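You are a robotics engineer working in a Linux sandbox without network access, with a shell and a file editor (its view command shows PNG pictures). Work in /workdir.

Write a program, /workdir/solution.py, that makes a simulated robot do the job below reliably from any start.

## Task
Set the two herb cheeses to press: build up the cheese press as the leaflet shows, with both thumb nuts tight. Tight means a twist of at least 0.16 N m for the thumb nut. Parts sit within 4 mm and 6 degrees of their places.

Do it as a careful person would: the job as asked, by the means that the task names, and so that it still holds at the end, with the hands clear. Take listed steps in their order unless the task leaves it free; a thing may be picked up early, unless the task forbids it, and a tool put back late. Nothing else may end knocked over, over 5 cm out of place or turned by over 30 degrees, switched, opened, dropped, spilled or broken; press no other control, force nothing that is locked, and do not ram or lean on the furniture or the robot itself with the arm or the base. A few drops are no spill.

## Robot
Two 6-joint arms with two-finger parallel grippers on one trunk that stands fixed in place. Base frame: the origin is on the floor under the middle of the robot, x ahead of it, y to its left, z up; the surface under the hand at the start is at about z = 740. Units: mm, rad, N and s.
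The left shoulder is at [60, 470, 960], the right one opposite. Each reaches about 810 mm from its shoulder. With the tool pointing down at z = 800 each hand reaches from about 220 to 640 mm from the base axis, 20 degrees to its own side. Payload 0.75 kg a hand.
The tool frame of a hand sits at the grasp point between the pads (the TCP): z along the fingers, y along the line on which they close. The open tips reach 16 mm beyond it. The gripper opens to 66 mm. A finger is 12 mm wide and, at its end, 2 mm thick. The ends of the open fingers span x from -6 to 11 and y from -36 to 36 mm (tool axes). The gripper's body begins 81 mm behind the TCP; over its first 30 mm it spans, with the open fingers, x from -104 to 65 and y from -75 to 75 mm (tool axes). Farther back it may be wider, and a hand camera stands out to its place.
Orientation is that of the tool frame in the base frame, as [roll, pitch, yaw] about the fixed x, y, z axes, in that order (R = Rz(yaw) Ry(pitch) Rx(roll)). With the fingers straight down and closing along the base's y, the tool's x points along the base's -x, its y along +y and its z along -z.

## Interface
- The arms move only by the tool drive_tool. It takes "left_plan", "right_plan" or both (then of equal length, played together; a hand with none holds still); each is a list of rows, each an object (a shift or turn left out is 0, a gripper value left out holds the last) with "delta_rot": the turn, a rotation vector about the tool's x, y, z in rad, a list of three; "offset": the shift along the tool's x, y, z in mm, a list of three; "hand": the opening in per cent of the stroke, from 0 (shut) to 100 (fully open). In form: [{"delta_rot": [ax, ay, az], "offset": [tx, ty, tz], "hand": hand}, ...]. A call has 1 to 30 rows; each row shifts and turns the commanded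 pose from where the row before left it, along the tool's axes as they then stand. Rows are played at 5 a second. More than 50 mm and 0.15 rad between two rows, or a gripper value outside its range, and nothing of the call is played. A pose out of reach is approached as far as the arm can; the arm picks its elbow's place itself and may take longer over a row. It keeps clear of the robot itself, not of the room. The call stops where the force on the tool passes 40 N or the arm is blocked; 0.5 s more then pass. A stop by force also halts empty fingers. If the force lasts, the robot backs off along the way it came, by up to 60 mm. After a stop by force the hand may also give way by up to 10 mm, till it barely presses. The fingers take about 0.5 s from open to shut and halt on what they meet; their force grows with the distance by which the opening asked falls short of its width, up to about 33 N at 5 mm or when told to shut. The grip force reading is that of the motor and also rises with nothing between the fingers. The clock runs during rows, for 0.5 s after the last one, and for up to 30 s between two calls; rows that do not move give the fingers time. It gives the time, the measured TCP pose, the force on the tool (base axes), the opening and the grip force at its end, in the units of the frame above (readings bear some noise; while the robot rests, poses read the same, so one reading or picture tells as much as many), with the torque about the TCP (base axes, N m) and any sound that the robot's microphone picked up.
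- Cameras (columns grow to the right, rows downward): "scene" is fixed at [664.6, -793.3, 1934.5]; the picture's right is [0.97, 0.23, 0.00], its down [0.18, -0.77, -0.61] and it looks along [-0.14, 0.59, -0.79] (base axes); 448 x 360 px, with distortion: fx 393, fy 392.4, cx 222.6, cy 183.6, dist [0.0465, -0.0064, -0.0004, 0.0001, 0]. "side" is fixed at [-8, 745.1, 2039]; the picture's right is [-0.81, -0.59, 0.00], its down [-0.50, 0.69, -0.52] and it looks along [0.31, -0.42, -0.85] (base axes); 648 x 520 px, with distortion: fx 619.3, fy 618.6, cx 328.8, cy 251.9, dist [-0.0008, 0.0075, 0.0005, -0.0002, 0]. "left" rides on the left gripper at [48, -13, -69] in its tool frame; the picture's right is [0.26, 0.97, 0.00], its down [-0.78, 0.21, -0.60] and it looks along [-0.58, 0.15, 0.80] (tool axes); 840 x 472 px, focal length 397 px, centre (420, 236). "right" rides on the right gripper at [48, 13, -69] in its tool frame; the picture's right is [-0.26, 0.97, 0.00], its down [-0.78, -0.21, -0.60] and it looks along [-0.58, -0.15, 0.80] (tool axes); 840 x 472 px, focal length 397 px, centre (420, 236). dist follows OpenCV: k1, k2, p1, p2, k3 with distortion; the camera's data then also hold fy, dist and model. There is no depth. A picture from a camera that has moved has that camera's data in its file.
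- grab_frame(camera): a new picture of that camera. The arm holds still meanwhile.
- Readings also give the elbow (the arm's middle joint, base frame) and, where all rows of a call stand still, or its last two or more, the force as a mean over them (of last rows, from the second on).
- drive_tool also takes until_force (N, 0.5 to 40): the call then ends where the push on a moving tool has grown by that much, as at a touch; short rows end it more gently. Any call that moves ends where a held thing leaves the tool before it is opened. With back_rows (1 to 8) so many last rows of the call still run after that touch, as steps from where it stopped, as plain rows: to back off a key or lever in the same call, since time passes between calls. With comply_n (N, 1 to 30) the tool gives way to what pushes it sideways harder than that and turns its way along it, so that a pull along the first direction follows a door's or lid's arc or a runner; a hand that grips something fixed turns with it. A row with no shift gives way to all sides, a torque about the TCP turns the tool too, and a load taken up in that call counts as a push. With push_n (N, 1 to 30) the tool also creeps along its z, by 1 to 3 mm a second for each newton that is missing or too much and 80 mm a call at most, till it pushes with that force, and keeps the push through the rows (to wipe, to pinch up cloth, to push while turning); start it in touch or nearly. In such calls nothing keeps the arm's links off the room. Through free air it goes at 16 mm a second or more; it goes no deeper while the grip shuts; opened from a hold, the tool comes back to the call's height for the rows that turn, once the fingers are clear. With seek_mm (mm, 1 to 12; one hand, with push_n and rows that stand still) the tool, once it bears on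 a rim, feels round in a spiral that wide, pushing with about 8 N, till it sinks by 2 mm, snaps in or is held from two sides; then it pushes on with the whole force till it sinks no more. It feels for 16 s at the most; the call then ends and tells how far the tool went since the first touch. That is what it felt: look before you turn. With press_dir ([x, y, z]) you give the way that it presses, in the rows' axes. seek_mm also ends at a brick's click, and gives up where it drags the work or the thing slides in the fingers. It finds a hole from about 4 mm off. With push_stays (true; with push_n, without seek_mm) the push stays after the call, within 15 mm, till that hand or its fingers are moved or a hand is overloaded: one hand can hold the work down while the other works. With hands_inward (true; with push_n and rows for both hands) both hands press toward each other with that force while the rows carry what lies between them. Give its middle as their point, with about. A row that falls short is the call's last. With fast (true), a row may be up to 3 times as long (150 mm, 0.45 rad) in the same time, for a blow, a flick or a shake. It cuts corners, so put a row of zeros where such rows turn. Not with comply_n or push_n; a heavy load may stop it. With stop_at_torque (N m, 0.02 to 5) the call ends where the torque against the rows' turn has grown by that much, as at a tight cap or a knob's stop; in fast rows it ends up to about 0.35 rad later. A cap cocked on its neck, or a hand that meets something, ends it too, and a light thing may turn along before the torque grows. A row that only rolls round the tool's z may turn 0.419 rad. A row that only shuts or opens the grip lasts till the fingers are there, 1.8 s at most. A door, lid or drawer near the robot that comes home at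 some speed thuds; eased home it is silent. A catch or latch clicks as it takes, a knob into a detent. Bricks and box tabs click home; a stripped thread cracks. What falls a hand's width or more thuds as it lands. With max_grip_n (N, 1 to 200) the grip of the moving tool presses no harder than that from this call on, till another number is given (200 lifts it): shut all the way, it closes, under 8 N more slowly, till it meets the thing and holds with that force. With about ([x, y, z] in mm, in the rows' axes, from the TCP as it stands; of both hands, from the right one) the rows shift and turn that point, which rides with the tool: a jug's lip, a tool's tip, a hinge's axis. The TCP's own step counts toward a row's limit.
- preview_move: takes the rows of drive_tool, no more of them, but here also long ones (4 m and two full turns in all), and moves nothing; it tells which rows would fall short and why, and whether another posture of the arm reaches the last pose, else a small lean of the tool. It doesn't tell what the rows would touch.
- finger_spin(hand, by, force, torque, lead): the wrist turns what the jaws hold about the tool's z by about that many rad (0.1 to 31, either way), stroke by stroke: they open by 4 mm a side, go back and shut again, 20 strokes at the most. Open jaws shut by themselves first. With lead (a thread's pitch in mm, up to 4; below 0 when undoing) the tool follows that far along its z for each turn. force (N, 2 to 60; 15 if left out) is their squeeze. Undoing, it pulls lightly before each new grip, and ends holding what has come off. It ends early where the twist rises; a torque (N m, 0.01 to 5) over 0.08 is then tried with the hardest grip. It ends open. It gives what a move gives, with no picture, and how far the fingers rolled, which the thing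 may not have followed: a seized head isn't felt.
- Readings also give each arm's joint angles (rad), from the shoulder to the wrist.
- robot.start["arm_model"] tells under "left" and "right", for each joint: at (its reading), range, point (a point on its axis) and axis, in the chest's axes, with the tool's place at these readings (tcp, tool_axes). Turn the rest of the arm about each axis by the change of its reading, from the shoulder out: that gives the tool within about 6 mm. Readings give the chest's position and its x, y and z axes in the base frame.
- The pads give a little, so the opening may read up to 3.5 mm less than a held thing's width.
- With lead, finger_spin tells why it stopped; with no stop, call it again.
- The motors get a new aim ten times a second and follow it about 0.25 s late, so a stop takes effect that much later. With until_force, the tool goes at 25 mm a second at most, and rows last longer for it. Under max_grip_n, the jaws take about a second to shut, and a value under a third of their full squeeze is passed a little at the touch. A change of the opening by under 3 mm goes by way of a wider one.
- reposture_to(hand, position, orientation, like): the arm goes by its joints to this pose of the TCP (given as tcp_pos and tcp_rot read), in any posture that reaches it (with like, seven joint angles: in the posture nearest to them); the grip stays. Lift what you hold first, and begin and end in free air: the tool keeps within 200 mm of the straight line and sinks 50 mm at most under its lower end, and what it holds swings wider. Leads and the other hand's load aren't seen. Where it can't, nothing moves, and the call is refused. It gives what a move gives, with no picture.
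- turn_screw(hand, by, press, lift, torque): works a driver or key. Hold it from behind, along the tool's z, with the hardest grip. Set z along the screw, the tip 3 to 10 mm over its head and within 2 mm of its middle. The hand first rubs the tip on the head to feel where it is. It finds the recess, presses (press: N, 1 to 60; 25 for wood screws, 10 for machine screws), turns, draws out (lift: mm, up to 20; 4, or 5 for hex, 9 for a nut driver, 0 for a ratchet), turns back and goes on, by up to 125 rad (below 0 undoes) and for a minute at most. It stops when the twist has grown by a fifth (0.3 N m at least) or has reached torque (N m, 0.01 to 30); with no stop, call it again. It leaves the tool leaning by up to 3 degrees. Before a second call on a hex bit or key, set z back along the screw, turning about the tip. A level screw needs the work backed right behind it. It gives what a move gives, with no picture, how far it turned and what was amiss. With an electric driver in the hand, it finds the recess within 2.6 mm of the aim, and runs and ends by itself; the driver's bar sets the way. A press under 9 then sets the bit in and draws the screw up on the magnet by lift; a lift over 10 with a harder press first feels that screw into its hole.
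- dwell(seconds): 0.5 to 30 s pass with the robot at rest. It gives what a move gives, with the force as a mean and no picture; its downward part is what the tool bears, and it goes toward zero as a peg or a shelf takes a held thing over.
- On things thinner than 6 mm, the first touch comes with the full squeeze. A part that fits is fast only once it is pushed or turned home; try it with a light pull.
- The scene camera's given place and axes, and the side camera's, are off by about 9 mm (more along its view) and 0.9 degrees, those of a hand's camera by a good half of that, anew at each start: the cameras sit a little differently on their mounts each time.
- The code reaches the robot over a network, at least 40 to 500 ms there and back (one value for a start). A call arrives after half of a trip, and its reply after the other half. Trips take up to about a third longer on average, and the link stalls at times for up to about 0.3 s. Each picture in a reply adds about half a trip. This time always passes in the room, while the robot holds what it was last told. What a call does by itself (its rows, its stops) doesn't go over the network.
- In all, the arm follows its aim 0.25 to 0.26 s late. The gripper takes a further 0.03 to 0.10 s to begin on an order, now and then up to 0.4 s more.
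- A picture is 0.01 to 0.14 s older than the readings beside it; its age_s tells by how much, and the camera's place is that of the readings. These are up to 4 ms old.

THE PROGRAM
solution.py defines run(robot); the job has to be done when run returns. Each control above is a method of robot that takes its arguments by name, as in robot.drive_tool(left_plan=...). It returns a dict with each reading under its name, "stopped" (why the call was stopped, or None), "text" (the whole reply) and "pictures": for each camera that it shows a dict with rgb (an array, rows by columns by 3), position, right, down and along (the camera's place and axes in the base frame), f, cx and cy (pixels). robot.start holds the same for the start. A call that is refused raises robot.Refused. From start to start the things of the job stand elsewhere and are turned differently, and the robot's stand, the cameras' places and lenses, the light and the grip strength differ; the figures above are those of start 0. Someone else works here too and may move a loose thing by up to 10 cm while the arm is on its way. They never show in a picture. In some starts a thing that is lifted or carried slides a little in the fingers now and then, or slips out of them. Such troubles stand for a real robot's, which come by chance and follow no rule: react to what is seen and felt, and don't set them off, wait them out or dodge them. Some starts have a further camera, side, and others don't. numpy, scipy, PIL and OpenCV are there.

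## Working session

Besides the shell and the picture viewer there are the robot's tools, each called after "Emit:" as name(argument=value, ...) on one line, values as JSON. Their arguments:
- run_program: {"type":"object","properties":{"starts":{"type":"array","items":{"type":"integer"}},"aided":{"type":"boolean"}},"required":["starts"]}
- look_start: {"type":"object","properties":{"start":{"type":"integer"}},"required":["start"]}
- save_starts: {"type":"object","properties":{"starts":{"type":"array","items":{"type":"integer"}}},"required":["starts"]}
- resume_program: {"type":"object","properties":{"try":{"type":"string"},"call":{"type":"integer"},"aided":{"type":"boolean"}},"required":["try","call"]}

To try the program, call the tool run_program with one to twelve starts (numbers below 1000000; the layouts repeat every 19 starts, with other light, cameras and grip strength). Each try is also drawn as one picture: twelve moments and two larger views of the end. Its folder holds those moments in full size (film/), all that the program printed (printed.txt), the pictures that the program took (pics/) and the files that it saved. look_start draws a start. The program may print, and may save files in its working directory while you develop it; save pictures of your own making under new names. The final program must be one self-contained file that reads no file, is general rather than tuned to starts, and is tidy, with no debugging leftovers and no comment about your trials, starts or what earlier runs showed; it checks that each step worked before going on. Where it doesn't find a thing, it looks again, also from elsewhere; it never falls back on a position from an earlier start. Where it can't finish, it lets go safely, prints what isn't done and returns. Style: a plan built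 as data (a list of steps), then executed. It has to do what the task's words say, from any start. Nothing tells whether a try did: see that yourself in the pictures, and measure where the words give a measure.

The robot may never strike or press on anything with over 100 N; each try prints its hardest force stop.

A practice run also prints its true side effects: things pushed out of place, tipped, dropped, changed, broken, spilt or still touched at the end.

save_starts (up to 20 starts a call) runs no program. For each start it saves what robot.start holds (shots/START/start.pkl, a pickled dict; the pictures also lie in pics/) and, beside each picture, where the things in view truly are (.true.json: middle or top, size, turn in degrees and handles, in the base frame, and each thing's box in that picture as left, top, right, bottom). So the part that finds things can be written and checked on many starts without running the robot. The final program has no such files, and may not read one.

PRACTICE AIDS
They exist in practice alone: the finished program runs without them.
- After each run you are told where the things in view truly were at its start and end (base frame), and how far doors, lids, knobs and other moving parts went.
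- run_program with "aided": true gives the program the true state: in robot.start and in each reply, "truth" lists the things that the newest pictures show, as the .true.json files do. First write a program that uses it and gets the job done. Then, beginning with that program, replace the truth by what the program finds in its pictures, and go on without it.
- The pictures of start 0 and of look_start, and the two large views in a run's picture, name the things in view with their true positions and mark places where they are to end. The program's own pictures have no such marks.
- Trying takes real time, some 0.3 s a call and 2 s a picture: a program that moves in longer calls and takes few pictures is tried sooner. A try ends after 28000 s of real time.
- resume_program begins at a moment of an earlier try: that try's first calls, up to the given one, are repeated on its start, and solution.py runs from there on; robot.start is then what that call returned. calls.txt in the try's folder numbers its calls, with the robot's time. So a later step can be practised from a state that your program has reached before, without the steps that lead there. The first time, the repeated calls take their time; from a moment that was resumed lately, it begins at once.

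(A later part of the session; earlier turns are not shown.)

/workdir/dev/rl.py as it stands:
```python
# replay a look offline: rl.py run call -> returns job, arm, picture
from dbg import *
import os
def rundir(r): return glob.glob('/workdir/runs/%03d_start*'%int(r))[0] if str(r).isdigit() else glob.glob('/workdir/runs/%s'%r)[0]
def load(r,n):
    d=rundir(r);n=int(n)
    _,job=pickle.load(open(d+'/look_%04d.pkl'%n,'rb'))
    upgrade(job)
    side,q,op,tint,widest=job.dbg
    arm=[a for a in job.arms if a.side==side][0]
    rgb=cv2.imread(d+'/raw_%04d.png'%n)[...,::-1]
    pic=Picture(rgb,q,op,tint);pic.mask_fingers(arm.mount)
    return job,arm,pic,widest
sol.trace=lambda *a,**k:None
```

```bash
cd /workdir/runs; awk '/step name=fit the second mould/,0' 038_start67/trace.txt | grep -v -E " (lower|lift|slide|hover|down) " | cut -c1-210 | sed 's/inhand.*//; s/press=.*//' | head -60
```

```text
280 step name=fit the second mould t=568.50 cpu=83.73 wall=566.12
280 plan arm=left cost=4.05 direct=True tilt=12.00 slant=(0 0 0) at=[374.61 176.93 739.50] lie=0.53
300 shut opening=58.60
304 SETBACK why=INJECTED drop of the mould
313 guess start=[319.97 -50.12 762.62] at=[319.86 -11.88 790.42] axis=[0.21 0.09 0.97] sighting=(2.06 0.35 0.54 0.53 -78.30) gain=-112.15
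313 guess start=[245.06 92.21 740.00] at=[283.87 85.48 773.21] axis=[0.15 -0.03 0.99] sighting=(3.00 0.13 0.67 0.31 -160.30) gain=-158.70
313 guess start=[315.93 86.35 770.00] at=[285.77 88.44 769.68] axis=[-1.00 0.08 0.00] sighting=(3.00 0.75 1.00 1.00 156.90) gain=147.70
313 guess start=[255.82 92.76 770.00] at=[285.81 88.49 769.63] axis=[1.00 -0.08 0.00] sighting=(3.00 0.85 1.00 1.00 155.95) gain=152.85
313 guess start=[247.25 98.20 788.00] at=[285.78 88.44 769.66] axis=[1.00 -0.08 0.00] sighting=(3.00 0.83 1.00 1.00 148.95) gain=135.55
313 guess start=[304.58 81.29 788.00] at=[285.79 88.50 769.65] axis=[-1.00 0.08 0.00] sighting=(3.00 0.77 1.00 1.00 163.50) gain=152.45
313 guess start=[435.82 -81.51 800.00] at=[406.35 -51.65 792.31] axis=[-0.02 0.02 -1.00] sighting=(0.86 0.87 1.00 1.00 35.00) gain=-8.65
313 guess start=[434.62 -80.58 740.00] at=[407.66 -54.00 790.55] axis=[-0.02 0.03 1.00] sighting=(0.84 0.81 1.00 1.00 61.85) gain=59.10
313 guess start=[458.23 -105.46 770.00] at=[418.64 -61.30 783.34] axis=[-0.73 0.68 -0.08] sighting=(0.62 0.46 0.83 0.83 -12.35) gain=-9.05
313 guess start=[285.86 89.50 740.00] at=[282.76 91.46 775.59] axis=[0.15 0.27 0.95] sighting=(3.00 0.17 0.65 0.34 -141.65) gain=-151.05
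313 examined spot=[245.06 92.21 750.00] found=[285.79 88.50 769.65] axis=[-1.00 0.08 0.00]
313 plan arm=left cost=3.02 direct=False tilt=-12.00 slant=(0 0 0) at=[315.69 86.08 769.55] lie=89.82
333 shut opening=58.60
337 truth kind=mould err=[1.21 0.12 0.67] yaw=0.00 tilt=(90.00 89.63) 
337 held sighting=(0.83 0.86 0.95 0.95 42.80) at=[-35.37 0.23 4.93] axis=[0.98 -0.01 0.20] 
345 set level=True
350 plan arm=left cost=14.96 direct=True tilt=-44.00 slant=(0 0 0) at=[291.53 85.22 769.72] lie=90.15
371 shut opening=58.10
375 truth kind=mould err=[0.29 -0.43 3.20] yaw=0.00 tilt=(179.00 1.01) 
375 held sighting=(0.57 0.63 0.96 0.52 13.60) at=[32.59 -0.17 40.04] axis=[-0.71 0.00 -0.70] 
379 truth kind=mould err=[-0.38 0.41 2.59] yaw=0.00 tilt=(180.00 0.17) 
379 held sighting=(0.58 0.68 0.94 0.52 15.60) at=[32.58 -0.19 39.94] axis=[-0.71 0.00 -0.70] 
388 truth kind=mould err=[0.41 0.35 2.51] yaw=0.00 tilt=(179.00 0.85) 
388 held sighting=(0.50 0.67 0.93 0.46 12.60) at=[32.63 -0.19 39.94] axis=[-0.71 0.00 -0.70] 
388 placed short=-3.09 error=[-0.84 -0.79 -3.03] tilt=0.85
400 seat sighting=(1.17 0.42 0.99 0.99 24.15) error=[1.09 0.14 -1.35] home=[44.08 0.80 21.73]
404 guess start=[318.97 -50.67 762.54] at=[318.17 -50.40 790.83] axis=[-0.00 -0.00 1.00] sighting=(2.66 0.44 1.00 1.00 68.45) gain=244.35
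404 guess start=[318.96 -50.63 769.54] at=[318.23 -50.34 790.90] axis=[-0.00 -0.00 1.00] sighting=(2.65 0.41 1.00 1.00 52.95) gain=223.50
404 guess start=[317.73 -49.68 822.54] at=[317.92 -50.67 790.85] axis=[-0.00 -0.00 -1.00] sighting=(2.34 0.88 1.00 1.00 99.60) gain=264.65
404 guess start=[326.90 -62.03 800.00] at=[317.90 -50.63 790.87] axis=[-0.00 0.00 -1.00] sighting=(2.34 0.85 1.00 1.00 92.20) gain=248.45
404 guess start=[334.82 -37.16 805.00] at=[319.64 -51.82 789.17] axis=[0.44 -0.89 0.07] sighting=(2.78 0.34 0.74 0.71 -92.80) gain=60.75
404 guess start=[297.36 -53.75 805.00] at=[314.33 -58.92 797.00] axis=[0.95 -0.30 -0.00] sighting=(3.09 0.24 0.67 0.65 -165.80) gain=-58.20
404 guess start=[327.58 -61.93 740.00] at=[318.16 -50.37 790.88] axis=[-0.00 -0.00 1.00] sighting=(2.65 0.41 1.00 1.00 54.35) gain=231.50
404 guess start=[341.37 -68.59 829.54] at=[317.87 -50.66 790.87] axis=[-0.00 0.00 -1.00] sighting=(2.34 0.85 1.00 1.00 92.20) gain=269.60
404 guess start=[389.35 -52.25 799.54] at=[404.07 -52.74 794.56] axis=[-1.00 0.01 0.06] sighting=(1.94 0.32 0.66 0.66 -41.95) gain=-86.70
404 guess start=[342.29 -49.93 800.00] at=[317.87 -50.66 790.89] axis=[-0.00 0.00 -1.00] sighting=(2.34 0.85 1.00 1.00 91.00) gain=254.35
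404 doubt hoped=(2.67 0.44 1.00 1.00 64.55) rival=(2.34 0.88 1.00 1.00 99.60) error=[0.97 0.32 58.31]
404 SETBACK why=the mould sits askew
404 SETBACK why=no arm can bring the mould to its place
411 guess start=[318.97 -50.67 762.54] at=[318.41 -50.83 791.61] axis=[-0.02 0.04 1.00] sighting=(2.49 0.45 1.00 1.00 63.05) gain=208.50
411 guess start=[317.92 -50.67 740.00] at=[318.15 -50.71 791.60] axis=[-0.02 0.04 1.00] sighting=(2.50 0.44 1.00 1.00 61.05) gain=185.60
411 guess start=[317.61 -49.78 822.54] at=[317.79 -50.61 790.82] axis=[-0.01 0.00 -1.00] sighting=(2.06 0.87 1.00 1.00 80.40) gain=201.85
411 guess start=[308.60 -51.47 835.00] at=[317.87 -50.59 790.74] axis=[-0.00 -0.00 -1.00] sighting=(2.08 0.84 1.00 1.00 75.60) gain=207.50
411 guess start=[309.44 -51.23 775.00] at=[318.25 -50.75 791.54] axis=[-0.02 0.04 1.00] sighting=(2.51 0.44 0.99 0.99 61.25) gain=184.50
411 guess start=[328.60 -63.60 800.00] at=[317.88 -50.67 790.71] axis=[-0.00 -0.00 -1.00] sighting=(2.11 0.83 1.00 1.00 75.80) gain=214.45
411 guess start=[327.72 -63.73 740.00] at=[318.20 -50.59 791.54] axis=[-0.02 0.04 1.00] sighting=(2.52 0.44 1.00 1.00 59.10) gain=190.70
411 guess start=[285.55 -54.41 805.00] at=[315.32 -52.77 806.34] axis=[0.97 0.07 0.22] sighting=(2.91 0.25 0.69 0.69 -138.15) gain=-53.20
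411 guess start=[329.11 -48.55 805.00] at=[405.80 -52.80 791.75] axis=[1.00 -0.06 0.07] sighting=(1.14 0.55 0.79 0.79 -10.60) gain=-30.80
411 guess start=[289.01 -48.76 788.00] at=[313.16 -54.66 794.75] axis=[0.88 -0.46 -0.08] sighting=(2.84 0.30 0.73 0.71 -105.80) gain=-8.00
411 examined spot=[317.92 -50.67 750.00] found=[317.79 -50.61 790.82] axis=[-0.01 0.00 -1.00]
411 SETBACK why=no arm can bring the mould to its place
418 guess start=[318.93 -50.67 762.50] at=[318.20 -50.52 791.69] axis=[-0.02 0.03 1.00] sighting=(2.41 0.36 1.00 0.99 31.90) gain=177.70
418 guess start=[317.79 -50.61 740.00] at=[317.88 -50.40 791.61] axis=[-0.01 0.02 1.00] sighting=(2.40 0.39 1.00 1.00 41.85) gain=191.05
418 guess start=[317.72 -50.42 822.50] at=[317.82 -50.60 790.81] axis=[-0.01 0.00 -1.00] sighting=(2.06 0.84 1.00 1.00 75.40) gain=208.75
418 guess start=[327.23 -61.76 800.00] at=[317.81 -50.58 790.88] axis=[-0.01 0.00 -1.00] sighting=(2.07 0.83 1.00 1.00 74.60) gain=218.75
418 guess start=[331.80 -49.12 805.00] at=[406.14 -52.84 791.52] axis=[0.99 -0.03 0.10] sighting=(1.16 0.56 0.78 0.78 -11.60) gain=-26.35
```

```bash
cd /workdir/dev; ls ../runs/038_start67/raw_03[0-5]*; cat t54.py; python - <<'EOF'
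import cv2,numpy as np,glob
fs=sorted(glob.glob('/workdir/runs/038_start67/raw_03[0-3]*'))
ims=[cv2.imread(f)[0:330,200:640] for f in fs][:6]
while len(ims)%3: ims.append(0*ims[0])
cv2.imwrite('/workdir/view/a.png',np.vstack([np.hstack(ims[i:i+3]) for i in range(0,len(ims),3)]))
EOF
```

```text
../runs/038_start67/raw_0308.png
../runs/038_start67/raw_0310.png
../runs/038_start67/raw_0313.png
../runs/038_start67/raw_0316.png
../runs/038_start67/raw_0322.png
../runs/038_start67/raw_0337.png
../runs/038_start67/raw_0350.png
../runs/038_start67/raw_0354.png
# t54.py run:call:kind ... : replay an examination
from rl import *
import sys
from wrap import fmt
def go(r,n,kind):
    d=rundir(r)
    calls=sorted(int(f[-8:-4]) for f in glob.glob(d+'/look_*.pkl'))
    calls=[c for c in calls if c<=n][-3:]
    job,arm,pic,w=load(r,calls[0])
    views=[];T={}
    for c in calls:
        j,a,p,w=load(r,c);a=[x for x in job.arms if x.side==a.side][0]
        job.world.observe(a,p);views.append((a,p))
        f=d+'/tr_%04d.pkl'%c
        if os.path.exists(f): T.update({tuple(np.round(x['centre'])):x.get('tilt') for x in pickle.load(open(f,'rb')) if x['name'].split()[-1]==kind})
    step=[s for s in PLAN if s.action is Job.fit and s.details[0]==kind and s.details[1] not in job.parts]
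    hints=[job.parts['base'].pose()@frame(s.details[3]) for s in step[:1]]
    import re
    m=[l for l in open(d+'/trace.txt') if l.startswith('%d examined'%n)]
    if m and '-n' not in sys.argv: hints.append(frame(np.array(re.search(r'spot=\[(.*?)\]',m[0]).group(1).split(),float)*(1,1,0))@at_rest(kind))
    out=[]
    sol.trace=lambda tag,**k:out.append('   %s %s %s %.0f'%(fmt(k['at']),fmt(k['axis']),fmt(k['sighting']),k['gain']))
    t=time.process_time()
    res=job.world.locate(kind,views,hints)
    print(r,n,kind,'->',res and (fmt(apply(res.pose(),KINDS[kind].prisms[0].middle)),fmt(res.pose()[:3,2]),fmt(res.sighting)),'truth',[(tuple(map(int,k)),v) for k,v in T.items()],'%.0fs'%(time.process_time()-t),flush=True)
    if '-v' in sys.argv: print('\n'.join(out))
for a in sys.argv[1:]:
    if ':' in a: r,n,k=a.split(':');go(r,int(n),k)
```

View /workdir/view/a.png

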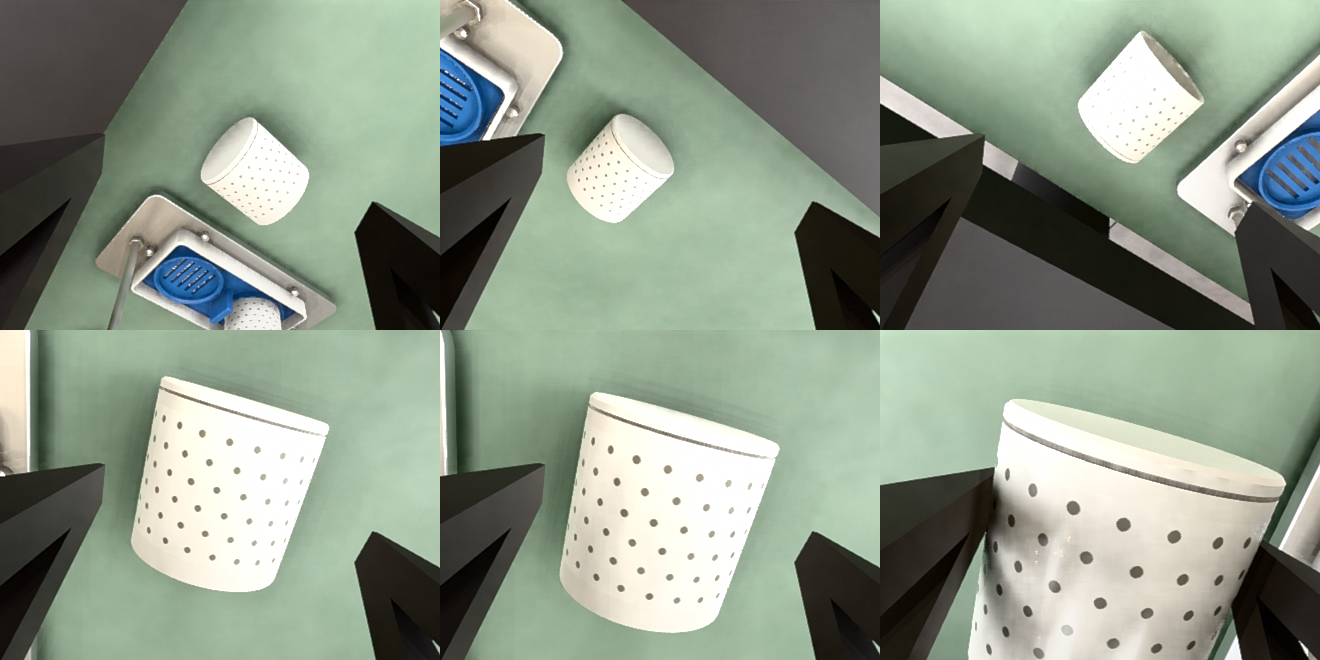

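```bash
cd /workdir/dev; wc -l src/*; cat src/g_job.py
```

```text
    86 src/a_geometry.py
   149 src/b_shapes.py
   288 src/c_vision.py
   631 src/d_world.py
   338 src/e_planning.py
   197 src/f_arm.py
   635 src/g_job.py
  2324 total


# ---------------------------------------------------------------------------- the job

# Views of the table from an arm: its swing towards the middle, the tool's distance from the shoulder
# and its height, and the hand's turn and tilt in degrees.
VIEWS = [(-8, 290, 1080, 0, -15), (14, 290, 1080, 0, -15), (36, 290, 1080, 0, -15), (58, 330, 1080, 0, -15),
         (40, 400, 1010, 0, 15), (20, 450, 1020, 75, 0), (35, 430, 1020, -85, 10), (5, 400, 1010, 0, 15)]
PARKED = (-10, 260, 1040, 0, 0)
SEARCH_GRID = corners((320, 510, 700), range(-600, 601, 200), (TABLE,))

# How far a part may be from where it is thought to be, as shifts and turns.
YIELDED = np.array([0.1, 0.1, 0.1, 0.4 * DEG, 0.2 * DEG, 0.3 * DEG])  # for each degree of the hand's slant
JOSTLED = np.array([0.6, 0.6, 0, 0, 0, 0.3 * DEG])

TIPS = corners((3,), (-30, 30), (16,))
PITCH, NUT_START, NUT_HOME, NUT_GAPE = 1.25, 178.0, 171.0, 50
TIGHT = 0.16 + 0.07  # N m beyond the free-running twist: what is asked, and a margin for the reading
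ATTEMPTS, REPEATS = 12, 5  # tries at a step in all, and with the same setback
DETOUR = 5.0  # the cost of setting a part down on its way


def view_pose(arm, swing, distance, height, turn, tilt):
    inward = 1 if arm.side == "right" else -1
    spot = SHOULDERS[arm.side] * (1, 1, 0) + apply(spin(inward * swing * DEG), (distance, 0, height))
    return frame(spot) @ pointing(inward * (swing + turn) * DEG, tilt * DEG)


def engaged(thing, seat, leeway):
    """Whether a held part is far enough into its seat to be let go."""
    error = inv(turned_like(thing.kind, seat, thing.pose())) @ thing.pose()
    turn = max(8 * DEG, leeway / thing.prisms[0].radius)
    return norm(error[:2, 3]) < 3.5 and error[2, 3] < leeway and norm(turn_of(error)) < turn


def in_place(thing, seat):
    """Whether a part is seen in its seat; of a cheese in its mould, little shows and little is in doubt."""
    return gap_to(thing, seat) < (9 if thing.prisms is SUNK_CHEESE else 4.5)


class Job:
    def __init__(self, robot):
        self.arms = [Arm(robot, side) for side in SHOULDERS]
        self.world, self.clutter = World(self.arms), Clutter()
        self.parts, self.last_seen, self.tried = {}, {}, []

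    # ------------------------------------------------------------------------ moving and looking

    def terrain(self, *without, besides=()):
        if not self.parts:
            return Terrain([], np.full(MAP_SHAPE, ROD_TOP, np.float32))
        things = [thing for thing in self.world.things if thing not in without and thing.parent not in self.arms]
        return Terrain([*things, *besides], self.clutter.heights())

    def held_by(self, arm):
        return next((thing for thing in self.world.things if thing.parent is arm), None)

    def travel(self, arm, goal, opening=None):
        """Move one arm to a pose, with the other one out of the way."""
        for other in self.arms:
            if other is not arm and not other.parked:
                self.park(other)
        self.move(arm, goal, opening)

    def move(self, arm, goal, opening=None):
        thing = self.held_by(arm)
        load = np.zeros((0, 3)) if thing is None else apply(
            thing.local, np.vstack([skin(prism.vertices, 12) for prism in thing.prisms]))
        arm.parked = False
        if arm.adrift:
            arm.follow([within_reach(arm, rise(50) @ arm.pose())])
            arm.anchor()
        arm.follow(route(arm, goal, self.terrain(), load), opening)
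        arm.learn_sag()

    def park(self, arm):
        self.move(arm, view_pose(arm, *PARKED))
        arm.parked = True

    def look(self, arm, widest=12, looseness=0):
        picture = arm.picture()
        picture.mask_fingers(arm.mount)
        before_look(self, arm, picture, widest)  #dbg
        if looseness:
            self.world.follow_slide(arm, picture, self.held_by(arm), looseness)
        self.world.observe(arm, picture, widest)
        self.clutter.add(self.world, arm.camera(), picture)
        show(self, arm, picture)  #dbg
        return arm, picture

    def inspect(self, spot, distance, count, last=None, slope=0.0):
        """Look at a spot from several sides, other than that from which an arm has looked last."""
        views = []
        for arm, pose in itertools.islice(vantages(self.arms, spot, distance, self.terrain(), last, slope), count):
            self.travel(arm, pose, 66)
            views.append(self.look(arm))
        return views

    def survey(self):
        """Look over the table with both hands, calibrate the arms and find the parts."""
        self.parts.clear()
        self.world.forget()
        views = []
        for arm in self.arms:
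            for view in VIEWS:
                self.travel(arm, view_pose(arm, *view), 66)
                views.append((arm, arm.picture()))
            pictures = [picture for _, picture in views[-len(VIEWS):]]
            arm.mount = find_mount(pictures, MOUNTS[arm.side])
            for picture in pictures:
                picture.mask_fingers(arm.mount)
        postures = [arm.joints for arm in self.arms]
        align_roughly(views)
        for arm, picture in reversed(views):
            self.world.observe(arm, picture)
        self.world.covariance *= 9
        for arm, picture in views:
            self.world.observe(arm, picture)
            self.clutter.add(self.world, arm.camera(), picture)
            show(self, arm, picture)  #dbg
        for arm, joints in zip(self.arms, postures):
            arm.joints = joints
        if not self.world.loose("base"):
            raise Setback("the press's base was not found")
        base = self.parts["base"] = self.world.loose("base")[0]
        base.pinned = True
        self.inspect(base.pose()[:3, 3] + 40 * UP, 320, 3)
        self.world.take_stock()
        return True

    def press_seen(self):
        """Whether the last picture agrees with where the press is thought to stand."""
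        sighting = pooled([part.sighting for part in self.parts.values()])
        return sighting.share < 0.15 or sighting.sharp > 0.33

    def find_press(self):
        """Look at the press from above, and enter it anew if it has been moved."""
        base = self.parts["base"]
        for arm, pose in itertools.islice(vantages(self.arms, base.pose()[:3, 3], 430, self.terrain()), 5):
            self.travel(arm, pose, 66)
            self.world.doubt(base, 4 * JOSTLED)
            _, picture = self.look(arm, 26)
            if base.seen() and self.press_seen():
                return
            unexplained = self.world.unexplained(arm.camera(), picture, [])
            for _, found, kind in self.world.discover(arm.camera(), *unexplained):
                if kind == "base":
                    for other in self.world.things[:]:
                        if other.parent is None and not other.pinned and base.prisms[0].distance(
                                apply(inv(found), other.pose()[:3, 3])) < 5:
                            self.world.drop(other)
                    self.world.put(base, turned_like(kind, found, base.pose()), ON_TABLE)
                    self.world.fit(arm, picture, 26)
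        raise Setback("the press was not found again")

    def examine(self, kind, spot, hints):
        """Look at a spot from several sides for a missing part, which may lie any way up."""
        standing = frame(spot * (1, 1, 0)) @ at_rest(kind)
        return self.world.locate(kind, self.inspect(spot, 320, 3, slope=30 * DEG), [*hints, standing])

    def leads(self, kind, hints):
        """Spots worth examining for a missing part: first the obvious ones, then what shows from above."""
        likely = self.last_seen.get(kind, self.parts["base"].middle())
        yield from [thing.middle() for thing in self.world.loose(kind) if not thing.sure]
        yield from [self.last_seen.pop(kind)] if kind in self.last_seen else []
        yield from [hint[:3, 3] for hint in hints]
        for spot in sorted(SEARCH_GRID, key=lambda spot: norm(spot - likely)):
            for _, picture in self.inspect(spot, 340, 1):
                guesses = self.world.guesses(kind, picture)
                yield from [apply(pose, KINDS[kind].prisms[0].middle) for score, pose in guesses if score > 0.72]

    def gather(self, kind, hints=()):
        """The parts of a kind that are still to be fitted; look about till all are accounted for."""
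        wanted = KINDS[kind].count - sum(part.kind == kind for part in self.parts.values())
        leads, examined = self.leads(kind, hints), []
        while len(things := [thing for thing in self.world.loose(kind) if thing.sure]) < wanted:
            spot = next(leads, None)
            if spot is None:
                raise Setback(f"a {kind} is nowhere to be seen")
            if all(norm((spot - other)[:2]) > 45 for other in examined):
                examined.append(spot)
                found = self.examine(kind, spot, hints)
                if found and norm((found.middle() - spot)[:2]) > 70:
                    found = self.examine(kind, found.middle(), hints)
                trace("examined", spot=spot, found=found and found.middle(), axis=found and found.pose()[:3, 2])  #dbg
                if found:
                    found.sure, found.evidence = True, 2.0
                    self.world.put(found, found.pose(), 2 * SEATED, pivot=found.middle())
        return things

    def lose(self, thing):
        """Strike a part off, and note where to look for it."""
        self.last_seen[thing.kind] = np.r_[thing.middle()[:2], TABLE + 10]
        if thing in self.world.things:
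            self.world.drop(thing)

    # ------------------------------------------------------------------------ picking and placing

    def relay(self, thing, starts, ends, goal, terrain):
        """The cost of the easiest way to the goal by way of a place on the table, and its first transfer.
        A part that is laid on its side there may yet be stood up on another place."""
        if not (starts and ends):
            return np.inf, None
        kind, relays = thing.kind, []
        standing = dict.fromkeys(ways_for(self.arms, kind), Hold(2 * DETOUR, np.eye(4), SQUARE))
        for place in free_places(kind, tipped(thing.pose()), terrain, self.clutter, goal[:3, 3]):
            onward = {**standing, **ends} if tipped(place) else ends
            first = transfer_between(starts, holds(starts, kind, place, PICK_HOVER, terrain), place)
            second = first and transfer_between(holds(onward, kind, place, PICK_HOVER, terrain), onward, goal)
            if second:
                relays.append((first.cost + second.cost + DETOUR, first))
            if len(relays) == 8:
                break
        return min(relays, key=lambda relay: relay[0], default=(np.inf, None))

    def pick_ups(self, thing, ways, terrain):
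        """The holds on a loose part, with a surcharge on ways like those that have not worked."""
        starts = holds(ways, thing.kind, thing.pose(), PICK_HOVER, terrain, SLANTS.get(thing.kind, ()))
        return {way: hold._replace(cost=hold.cost + 2 * sum(
            way.arm is other.arm and abs(way.tilt - other.tilt) < 15 * DEG for other in self.tried))
            for way, hold in starts.items()}

    def plan(self, things, goal, hover):
        """How to take one of these parts, which one, and whether it goes straight to the goal.
        A part that lies on the press is in the way, and so comes first."""
        base, kind, plans = self.parts["base"], things[0].kind, []
        things = [thing for thing in things if base.distance_from_footprint(thing) < 15] or things
        ways = ways_for(self.arms, kind, any(tipped(thing.pose()) for thing in things))
        ends = holds(ways, kind, goal, hover, self.terrain(things[0]))
        for thing in things:
            terrain = self.terrain(thing)
            starts = self.pick_ups(thing, ways, terrain)
            self.dbg = ends, starts  #dbg
            exact = {way: hold for way, hold in starts.items() if not hold.slant[0] and way.grip.cost < 10}
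            transfer = transfer_between(exact, ends, goal)
            plans.append((transfer.cost if transfer else np.inf, transfer, thing, True))
            if min(plan[0] for plan in plans) > 3 * DETOUR:
                plans.append((*self.relay(thing, starts, ends, goal, terrain), thing, False))
        cost, *plan = min(plans, key=lambda plan: plan[0])
        if cost == np.inf:
            self.lose(things[0])
            raise Setback(f"no arm can bring the {kind} to its place")
        return plan

    def confirm(self, arm, thing):
        """Look whether a loose part is still where it was."""
        before = thing.pose()
        self.world.doubt(thing, (2, 2, 0, 0, 0, 1 * DEG))
        self.look(arm, 26)
        trace("hover", sighting=thing.sighting, moved=(thing.pose() - before)[:3, 3])  #dbg
        if not (thing in self.world.things and thing.seen()):
            self.lose(thing)
            raise Setback(f"the {thing.kind} is not where it was")
        if norm((thing.pose() - before)[:3, 3]) > 10:
            thing.sure = False
            raise Setback(f"the {thing.kind} has been moved")

    def take(self, thing, transfer):
        arm, grip, planned = transfer.arm, transfer.grip, thing.pose()
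        tips = TIPS * (1, grip.width / 60, 1)
        top = apply(planned, thing.vertices())[:, 2].max()
        gate = top - apply(planned @ transfer.approach, tips)[:, 2].min() + 6

        def target():
            return turned_like(thing.kind, thing.pose(), planned) @ transfer.approach

        hover = min(PICK_HOVER, gate + 44 - transfer.tilt / (2 * DEG))  # a hand that tilts forward looks past the part
        self.tried.append(transfer)
        self.travel(arm, rise(hover) @ target(), 66)
        arm.anchor()
        self.confirm(arm, thing)
        arm.open_to(roomy_gape(grip.width, target(), self.terrain(thing)))
        arm.lower(rise(gate + 4) @ target(), tips, 0, 2)
        self.confirm(arm, thing)
        short = arm.lower(target(), tips, gate, 1, 1.5 if transfer.slant[0] else 0)
        trace("down", short=short)  #dbg
        if short < 3:
            arm.shut(12 if thing.kind == "cheese" else 200)
            trace("shut", opening=arm.opening)  #dbg
            if arm.grips(grip.width):
                aside = apply(inv(arm.pose()) @ target(), FINGERTIP)[1]
                held = frame(-aside * arm.pose()[:3, 1]) @ target() @ inv(transfer.grasp)
                self.world.put(thing, held, IN_FINGERS * 0.3 + YIELDED * norm(transfer.slant), arm, FINGERTIP)
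                arm.transfer = transfer
                return arm.lift(25)
        arm.open_to(gape(grip.width))
        arm.lift(40)
        self.lose(thing)
        raise Setback(f"the fingers missed the {thing.kind}")
< truncated lines 299-351 >
...elf.check_hold(arm, thing, 0.4)
            trace("placed", short=short, error=(inv(seat()) @ thing.pose())[:3, 3], tilt=tilt_of(thing.pose()) / DEG)  #dbg
            if engaged(thing, seat(), leeway):
                return arm.relax()
            arm.lift(15)
            self.world.doubt(self.parts["base"], 3 * JOSTLED)
        raise Setback(f"the {thing.kind} does not go into its place")

    def let_go(self, arm, thing, rest, parent):
        """Open the fingers and draw back; the part is taken to come to rest in the given pose."""
        arm.open_to(roomy_gape(arm.transfer.grip.width, arm.pose(), self.terrain()))
        self.world.put(thing, rest, SEATED, parent)
        arm.lift(30)
        self.move(arm, within_reach(arm, rise(45) @ arm.pose()), 66)

    def set_down(self, arm, thing, tool):
        """Lower the held part on to the table, where it would rest if the tool had this pose."""
        self.travel(arm, rise(35) @ tool)
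        self.check_hold(arm, thing, 1)
        level = self.stance(arm, thing, tool @ inv(arm.transfer.grasp), 35, tool)
        if level is not None:
            tool = level
        tool = rise(-height_of(thing.kind, tool @ thing.local)) @ tool
        self.travel(arm, rise(25) @ tool)
        arm.lower(tool, TIPS, 10, 3, 3)
        trace("set", level=level is not None)  #dbg
        arm.relax()
        self.let_go(arm, thing, settled(thing.kind, thing.pose()), None)
        self.world.doubt(thing, SHIFTED / 3)
        self.look(arm, 26)

    def appraise(self, thing, views, start):
        """How well a part suits some pictures, starting from the state before they were taken in."""
        state = self.world.snapshot()
        self.world.restore(start)
        self.world.review(views, thing)
        self.world.restore(state)
        return thing.sighting

    def check_seat(self, arm, thing, seat, entry):
        """Look at a fitted part from several sides. It counts as seated unless it is not there, or
        is clearly seen outside of its place."""
        start, spot = self.world.snapshot(), thing.middle()
        views = [self.look(arm), *self.inspect(spot, 260, 1, arm)]
        sighting = self.appraise(thing, views, start)
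        trace("seat", sighting=sighting, error=(inv(seat()) @ thing.pose())[:3, 3], home=(inv(self.parts["base"].pose()) @ thing.pose())[:3, 3])  #dbg
        if sighting.sharp > 0.64 and in_place(thing, seat()):
            return
        views += self.inspect(spot, 260, 2, views[-1][0], 30 * DEG)
        sighting, state = self.appraise(thing, views, start), self.world.snapshot()
        self.world.drop(thing)
        rival = self.world.locate(thing.kind, views, [seat(), seat() @ rise(entry)])
        self.world.restore(state)
        trace("doubt", hoped=sighting, rival=rival and rival.sighting, error=rival and (inv(seat()) @ rival.pose())[:3, 3])  #dbg
        if rival and norm(rival.middle() - spot) < 80 and (
                rival.sighting.sharp > sighting.sharp + 0.1 and rival.sighting.tally > sighting.tally):
            sighting = rival.sighting
            self.world.put(thing, rival.pose(), SEATED, thing.parent)
        if sighting.share > 0.2 and (sighting.coloured < 0.5 or sighting.sharp < 0.25):
            self.lose(thing)
            raise Setback(f"the {thing.kind} did not stay in the press")
        if sighting.sharp > 0.5 and not in_place(thing, seat()):
            self.world.put(thing, thing.pose(), SEATED)
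            raise Setback(f"the {thing.kind} sits askew")

    def fit(self, kind, name, under, place, entry, slack, drop):
        """Put a part on the one under it, at a place in the base's frame, and tell whether it is there yet.
        The part begins to engage at `entry` above the pose in which it is let go, lined up to within
        `slack`, and then slides down by `drop`."""
        base, support = self.parts["base"], self.parts[under]

        def seat():
            return turned_like(support.kind, support.pose(), base.pose()) @ frame(place - support.place)

        things = self.gather(kind, [seat()])
        thing = next((thing for thing in things if in_place(thing, seat())), None)
        if thing:
            self.world.put(thing, thing.pose(), SEATED, support)
        else:
            transfer, thing, direct = self.plan(things, seat() @ rise(drop), entry + 35)
            trace("plan", arm=transfer.arm.side, cost=transfer.cost, direct=direct, tilt=transfer.tilt / DEG,  #dbg
                  slant=transfer.slant, at=thing.pose()[:3, 3], lie=tilt_of(thing.pose()) / DEG)  #dbg
            arm, tool = transfer.arm, transfer.goal @ transfer.grasp
            self.take(thing, transfer)
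            if not direct:
                self.set_down(arm, thing, tool)
                return False
            self.world.doubt(support, JOSTLED)
            self.bring(arm, thing, support, lambda: seat() @ rise(drop), tool, entry, slack, 0 if drop else 3)
            if support is not base:  # the plays of stacked parts must not add up
                centred = turned_like(kind, base.pose() @ frame(place + drop * UP), thing.pose())
                arm.slide(centred @ inv(thing.local), thing.local[:3, 3])
            near = inv(seat()) @ thing.pose()
            self.let_go(arm, thing, seat() @ frame(near[:3, 3] * (1, 1, 0), UP * bearing(near[:2, 0])), support)
            self.jostle(support)
            self.check_seat(arm, thing, seat, entry)
        self.parts[name], thing.place = thing, place
        self.tried.clear()
        return True

    def make_room(self):
        """Move a part that the finished press would hem in to a freer place; tell whether none is left."""
        press = Thing("base")
        press.prisms, press.local = FINISHED_PRESS, self.parts["base"].pose()
        for thing in [thing for kind in ("spring", "washer", "nut") for thing in self.gather(kind)]:
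            ways, later = ways_for(self.arms, thing.kind), self.terrain(thing, besides=[press])
            if not any(hold.cost < 18 for hold in holds(ways, thing.kind, thing.pose(), PICK_HOVER, later).values()):
                goal, starts = press.pose() @ rise(ROD_TOP), self.pick_ups(thing, ways, self.terrain(thing))
                cost, transfer = self.relay(thing, starts, holds(ways, thing.kind, goal, 0, later), goal, later)
                if cost < 30:
                    self.take(thing, transfer)
                    self.set_down(transfer.arm, thing, transfer.goal @ transfer.grasp)
                    return False
        return True

    # ------------------------------------------------------------------------ screwing

    def straddle(self, arm, nut, grasps):
        """Look at a nut and lower the open fingers around it, midway in the stroke; return the stroke's poses."""
        self.travel(arm, within_reach(arm, rise(45) @ frame(nut.pose()[:3, 3]) @ grasps[len(grasps) // 2]), 66)
        arm.anchor()
        self.world.doubt(self.parts["base"], JOSTLED)
        self.world.doubt(nut, (0, 0, 1.5, 0, 0, 10 * DEG))
        self.look(arm, 18)
        trace("nut", sighting=nut.sighting, at=nut.local[:3, 3])  #dbg
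        if nut.sighting.coloured < 0.5:
            self.parts = {name: part for name, part in self.parts.items() if part is not nut}
            self.lose(nut)
            raise Setback("the nut is not seen on its rod")
        tools = frame(nut.pose()[:3, 3]) @ grasps
        arm.open_to(NUT_GAPE)
        if arm.lower(tools[len(tools) // 2], TIPS * (1, 0.5, 1), 18, 1.5) > 3:
            raise Setback("the fingers do not get around the nut")
        arm.learn_droop()
        return tools

    def grip_nut(self, arm):
        arm.shut(200)
        if not arm.grips(GRIPS["nut"][0].width):
            raise Setback("the fingers missed the nut")

    def run_down(self, arm, nut, tools, twists):
        """Screw a nut down by about two turns, and tell whether it has come to a stop.
        The twists that are read while it runs free are added to the list."""
        stroke, turned = tools[len(tools) // 2:], 0
        while True:
            angle = (len(stroke) - 1) * STROKE_STEP
            sink, press = PITCH * angle / (2 * np.pi), 3 if nut.local[2, 3] > NUT_START - 0.3 else 1.5
            pressed = np.array([rise(-press - depth) for depth in np.linspace(0, sink, len(stroke))])
            self.grip_nut(arm)
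            nearly_home = nut.local[2, 3] - sink < NUT_HOME + 1.8
            stopped = arm.sweep(pressed @ stroke, 0.05 if nearly_home else 0.145, stop_at_torque=0.14)
            trace("stroke", stopped=stopped, twist=arm.twist, force=arm.force, off=apply(arm.pose(), PAD) - apply(nut.pose(), KNOB))  #dbg
            if not stopped:
                twists.append(arm.twist)
                nut.local = nut.local @ rise(-sink) @ spin(-angle)
            arm.open_to(NUT_GAPE)
            stroke = tools = rise(-sink) @ tools
            turned += angle
            if stopped or turned > 9 or not arm.sweep_to(tools[::-1]):
                return stopped

    def tighten(self, kind, name, *fitting):
        """Run a nut down to its washer, then twist it till the wrist's torque shows that it is tight.
        A nut that has come off its rod is fitted again."""
        if name not in self.parts and not self.fit(kind, name, *fitting):
            return False
        nut, twists, stopped = self.parts[name], [], False
        on_rod = [part for part in self.parts.values() if norm((part.pose() - nut.pose())[:2, 3]) < 6]
        arm, grasps = longest_stroke(self.arms, frame(nut.pose()[:3, 3]), self.terrain(*on_rod))
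        trace("arc", arm=arm.side, n=len(grasps), tilt=180 - tilt_of(grasps[0]) / DEG)  #dbg
        for _ in range(14):
            tools = self.straddle(arm, nut, grasps)
            if not stopped or nut.local[2, 3] > NUT_HOME + 2.5:
                stopped = self.run_down(arm, nut, tools, twists)
            elif arm.sweep_to(tools[len(tools) // 2:max(len(tools) // 2 - 3, 0):-1]):
                enough = np.median([0.1, *twists]) + TIGHT
                self.grip_nut(arm)
                twist, stopped = arm.wring(nut.pose()[:3, 3], enough), False
                arm.open_to(NUT_GAPE)
                if twist > enough:
                    print(f"The {name} is tight: {twist - enough + TIGHT:.2f} N m beyond its free run.")
                    return True
        raise Setback(f"the {name} does not get tight")

    # ------------------------------------------------------------------------ setbacks

    def resting_place(self, arm, thing):
        """A pose of the tool in which the held part rests on a free spot nearby."""
        terrain, choices = self.terrain(), []
        for place in free_places(thing.kind, thing.kind in FALLS, terrain, self.clutter, thing.pose()[:3, 3]):
            tools = place @ symmetries(thing.kind, place) @ arm.transfer.grasp
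            cost, number = easiest(arm, tools, PICK_HOVER, gape(arm.transfer.grip.width), terrain)
            if cost < np.inf:
                choices.append((cost + 0.3 * len(choices), tools[number]))
            if len(choices) == 10:
                break
        if not choices:
            raise Setback(f"there is no spot on which to set the {thing.kind} down")
        return min(choices, key=lambda choice: choice[0])[1]

    def free_hands(self):
        """Set a part that is still held down on a free spot, and strike off one that has been lost."""
        for arm in self.arms:
            thing = self.held_by(arm)
            if thing is None:
                if arm.opening < 36:
                    arm.open_to(round(arm.opening) + 14)
            elif not arm.grips(arm.transfer.grip.width):
                self.lose(thing)
            else:
                self.set_down(arm, thing, self.resting_place(arm, thing))

    def recover(self):
        self.free_hands()
        if self.parts and not self.press_seen():
            self.find_press()

    def clear_away(self):
        self.free_hands()
        for arm in self.arms:
            if not arm.parked:
                self.park(arm)
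        return True

    def abandon(self):
        """As a last resort, lower what is held till it meets something, and let go of it there."""
        for arm in self.arms:
            if thing := self.held_by(arm):
                arm.lower(within_reach(arm, rise(-height_of(thing.kind, thing.pose())) @ arm.pose()), TIPS, 10, 3, 3)
                arm.relax()
                self.let_go(arm, thing, thing.pose(), None)
        return self.clear_away()


Step = namedtuple("Step", "title action details")


def fit(name, under, place, entry, slack, drop=0):
    return Step(f"fit the {name}", Job.fit, (name.split()[-1], name, under, np.array(place), entry, slack, drop))


def on_rod(name, side, height, slack, drop=0):
    return fit(name, "base", (side * ROD_X, 0, height), ROD_TOP - height - drop, slack, drop)


PAIR = (("first", -1), ("second", 1))
NUTS = [on_rod(f"{which} nut", side, NUT_START, 0.5) for which, side in PAIR]
PLAN = [
    Step("find the parts", Job.survey, ()),
    fit("tray", "base", (0, 0, 13), 12, 0.8),
    fit("grid", "tray", (0, 0, 17), 18, 0.8),
    *[fit(f"{which} mould", "grid", (side * RING_X, 0, 22), 7, 0.7) for which, side in PAIR],
    *[fit(f"{which} cheese", f"{which} mould", (side * RING_X, 0, 26), 23, 0.8, drop=33) for which, side in PAIR],
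    *[fit(f"{which} follower", f"{which} mould", (side * RING_X, 0, 72), 10, 0.6) for which, side in PAIR],
    Step("make room for the last parts", Job.make_room, ()),
    on_rod("bar", 0, 112, 0.7),
    *[on_rod(f"{which} spring", side, 128, 0.6, drop=2) for which, side in PAIR],
    *[on_rod(f"{which} washer", side, 164, 0.6, drop=2) for which, side in PAIR],
    *NUTS,
    *[Step(step.title.replace("fit", "tighten"), Job.tighten, step.details) for step in NUTS],
]
ENDINGS = [Step("clear the hands", Job.clear_away, ()), Step("let go on the spot", Job.abandon, ())]


def persevere(job, step):
    """Try a step till it has worked, clearing up after each setback; tell whether it has."""
    setbacks, upset = [], False
    for _ in range(ATTEMPTS):
        try:
            if upset:
                job.recover()
            upset = False
            if step.action(job, *step.details):
                return True
        except Exception as setback:
            print(f"Setback while trying to {step.title}: {setback}")
            failed(setback)  #dbg
            setbacks.append(str(setback))
            upset = True
            if setbacks.count(setbacks[-1]) == REPEATS:
                break
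    return False


def run(robot):
    job, to_do = Job(robot), list(PLAN)
    job, to_do = resume(job, to_do)  #dbg
    while to_do and persevere(job, to_do[0]):
        to_do.pop(0)
        checkpoint(job, to_do)  #dbg
    if not any(persevere(job, step) for step in ENDINGS):
        print("The hands could not be cleared.")
    print("Not done: " + "; ".join(step.title for step in to_do) if to_do else "The cheeses are set to press.")
```

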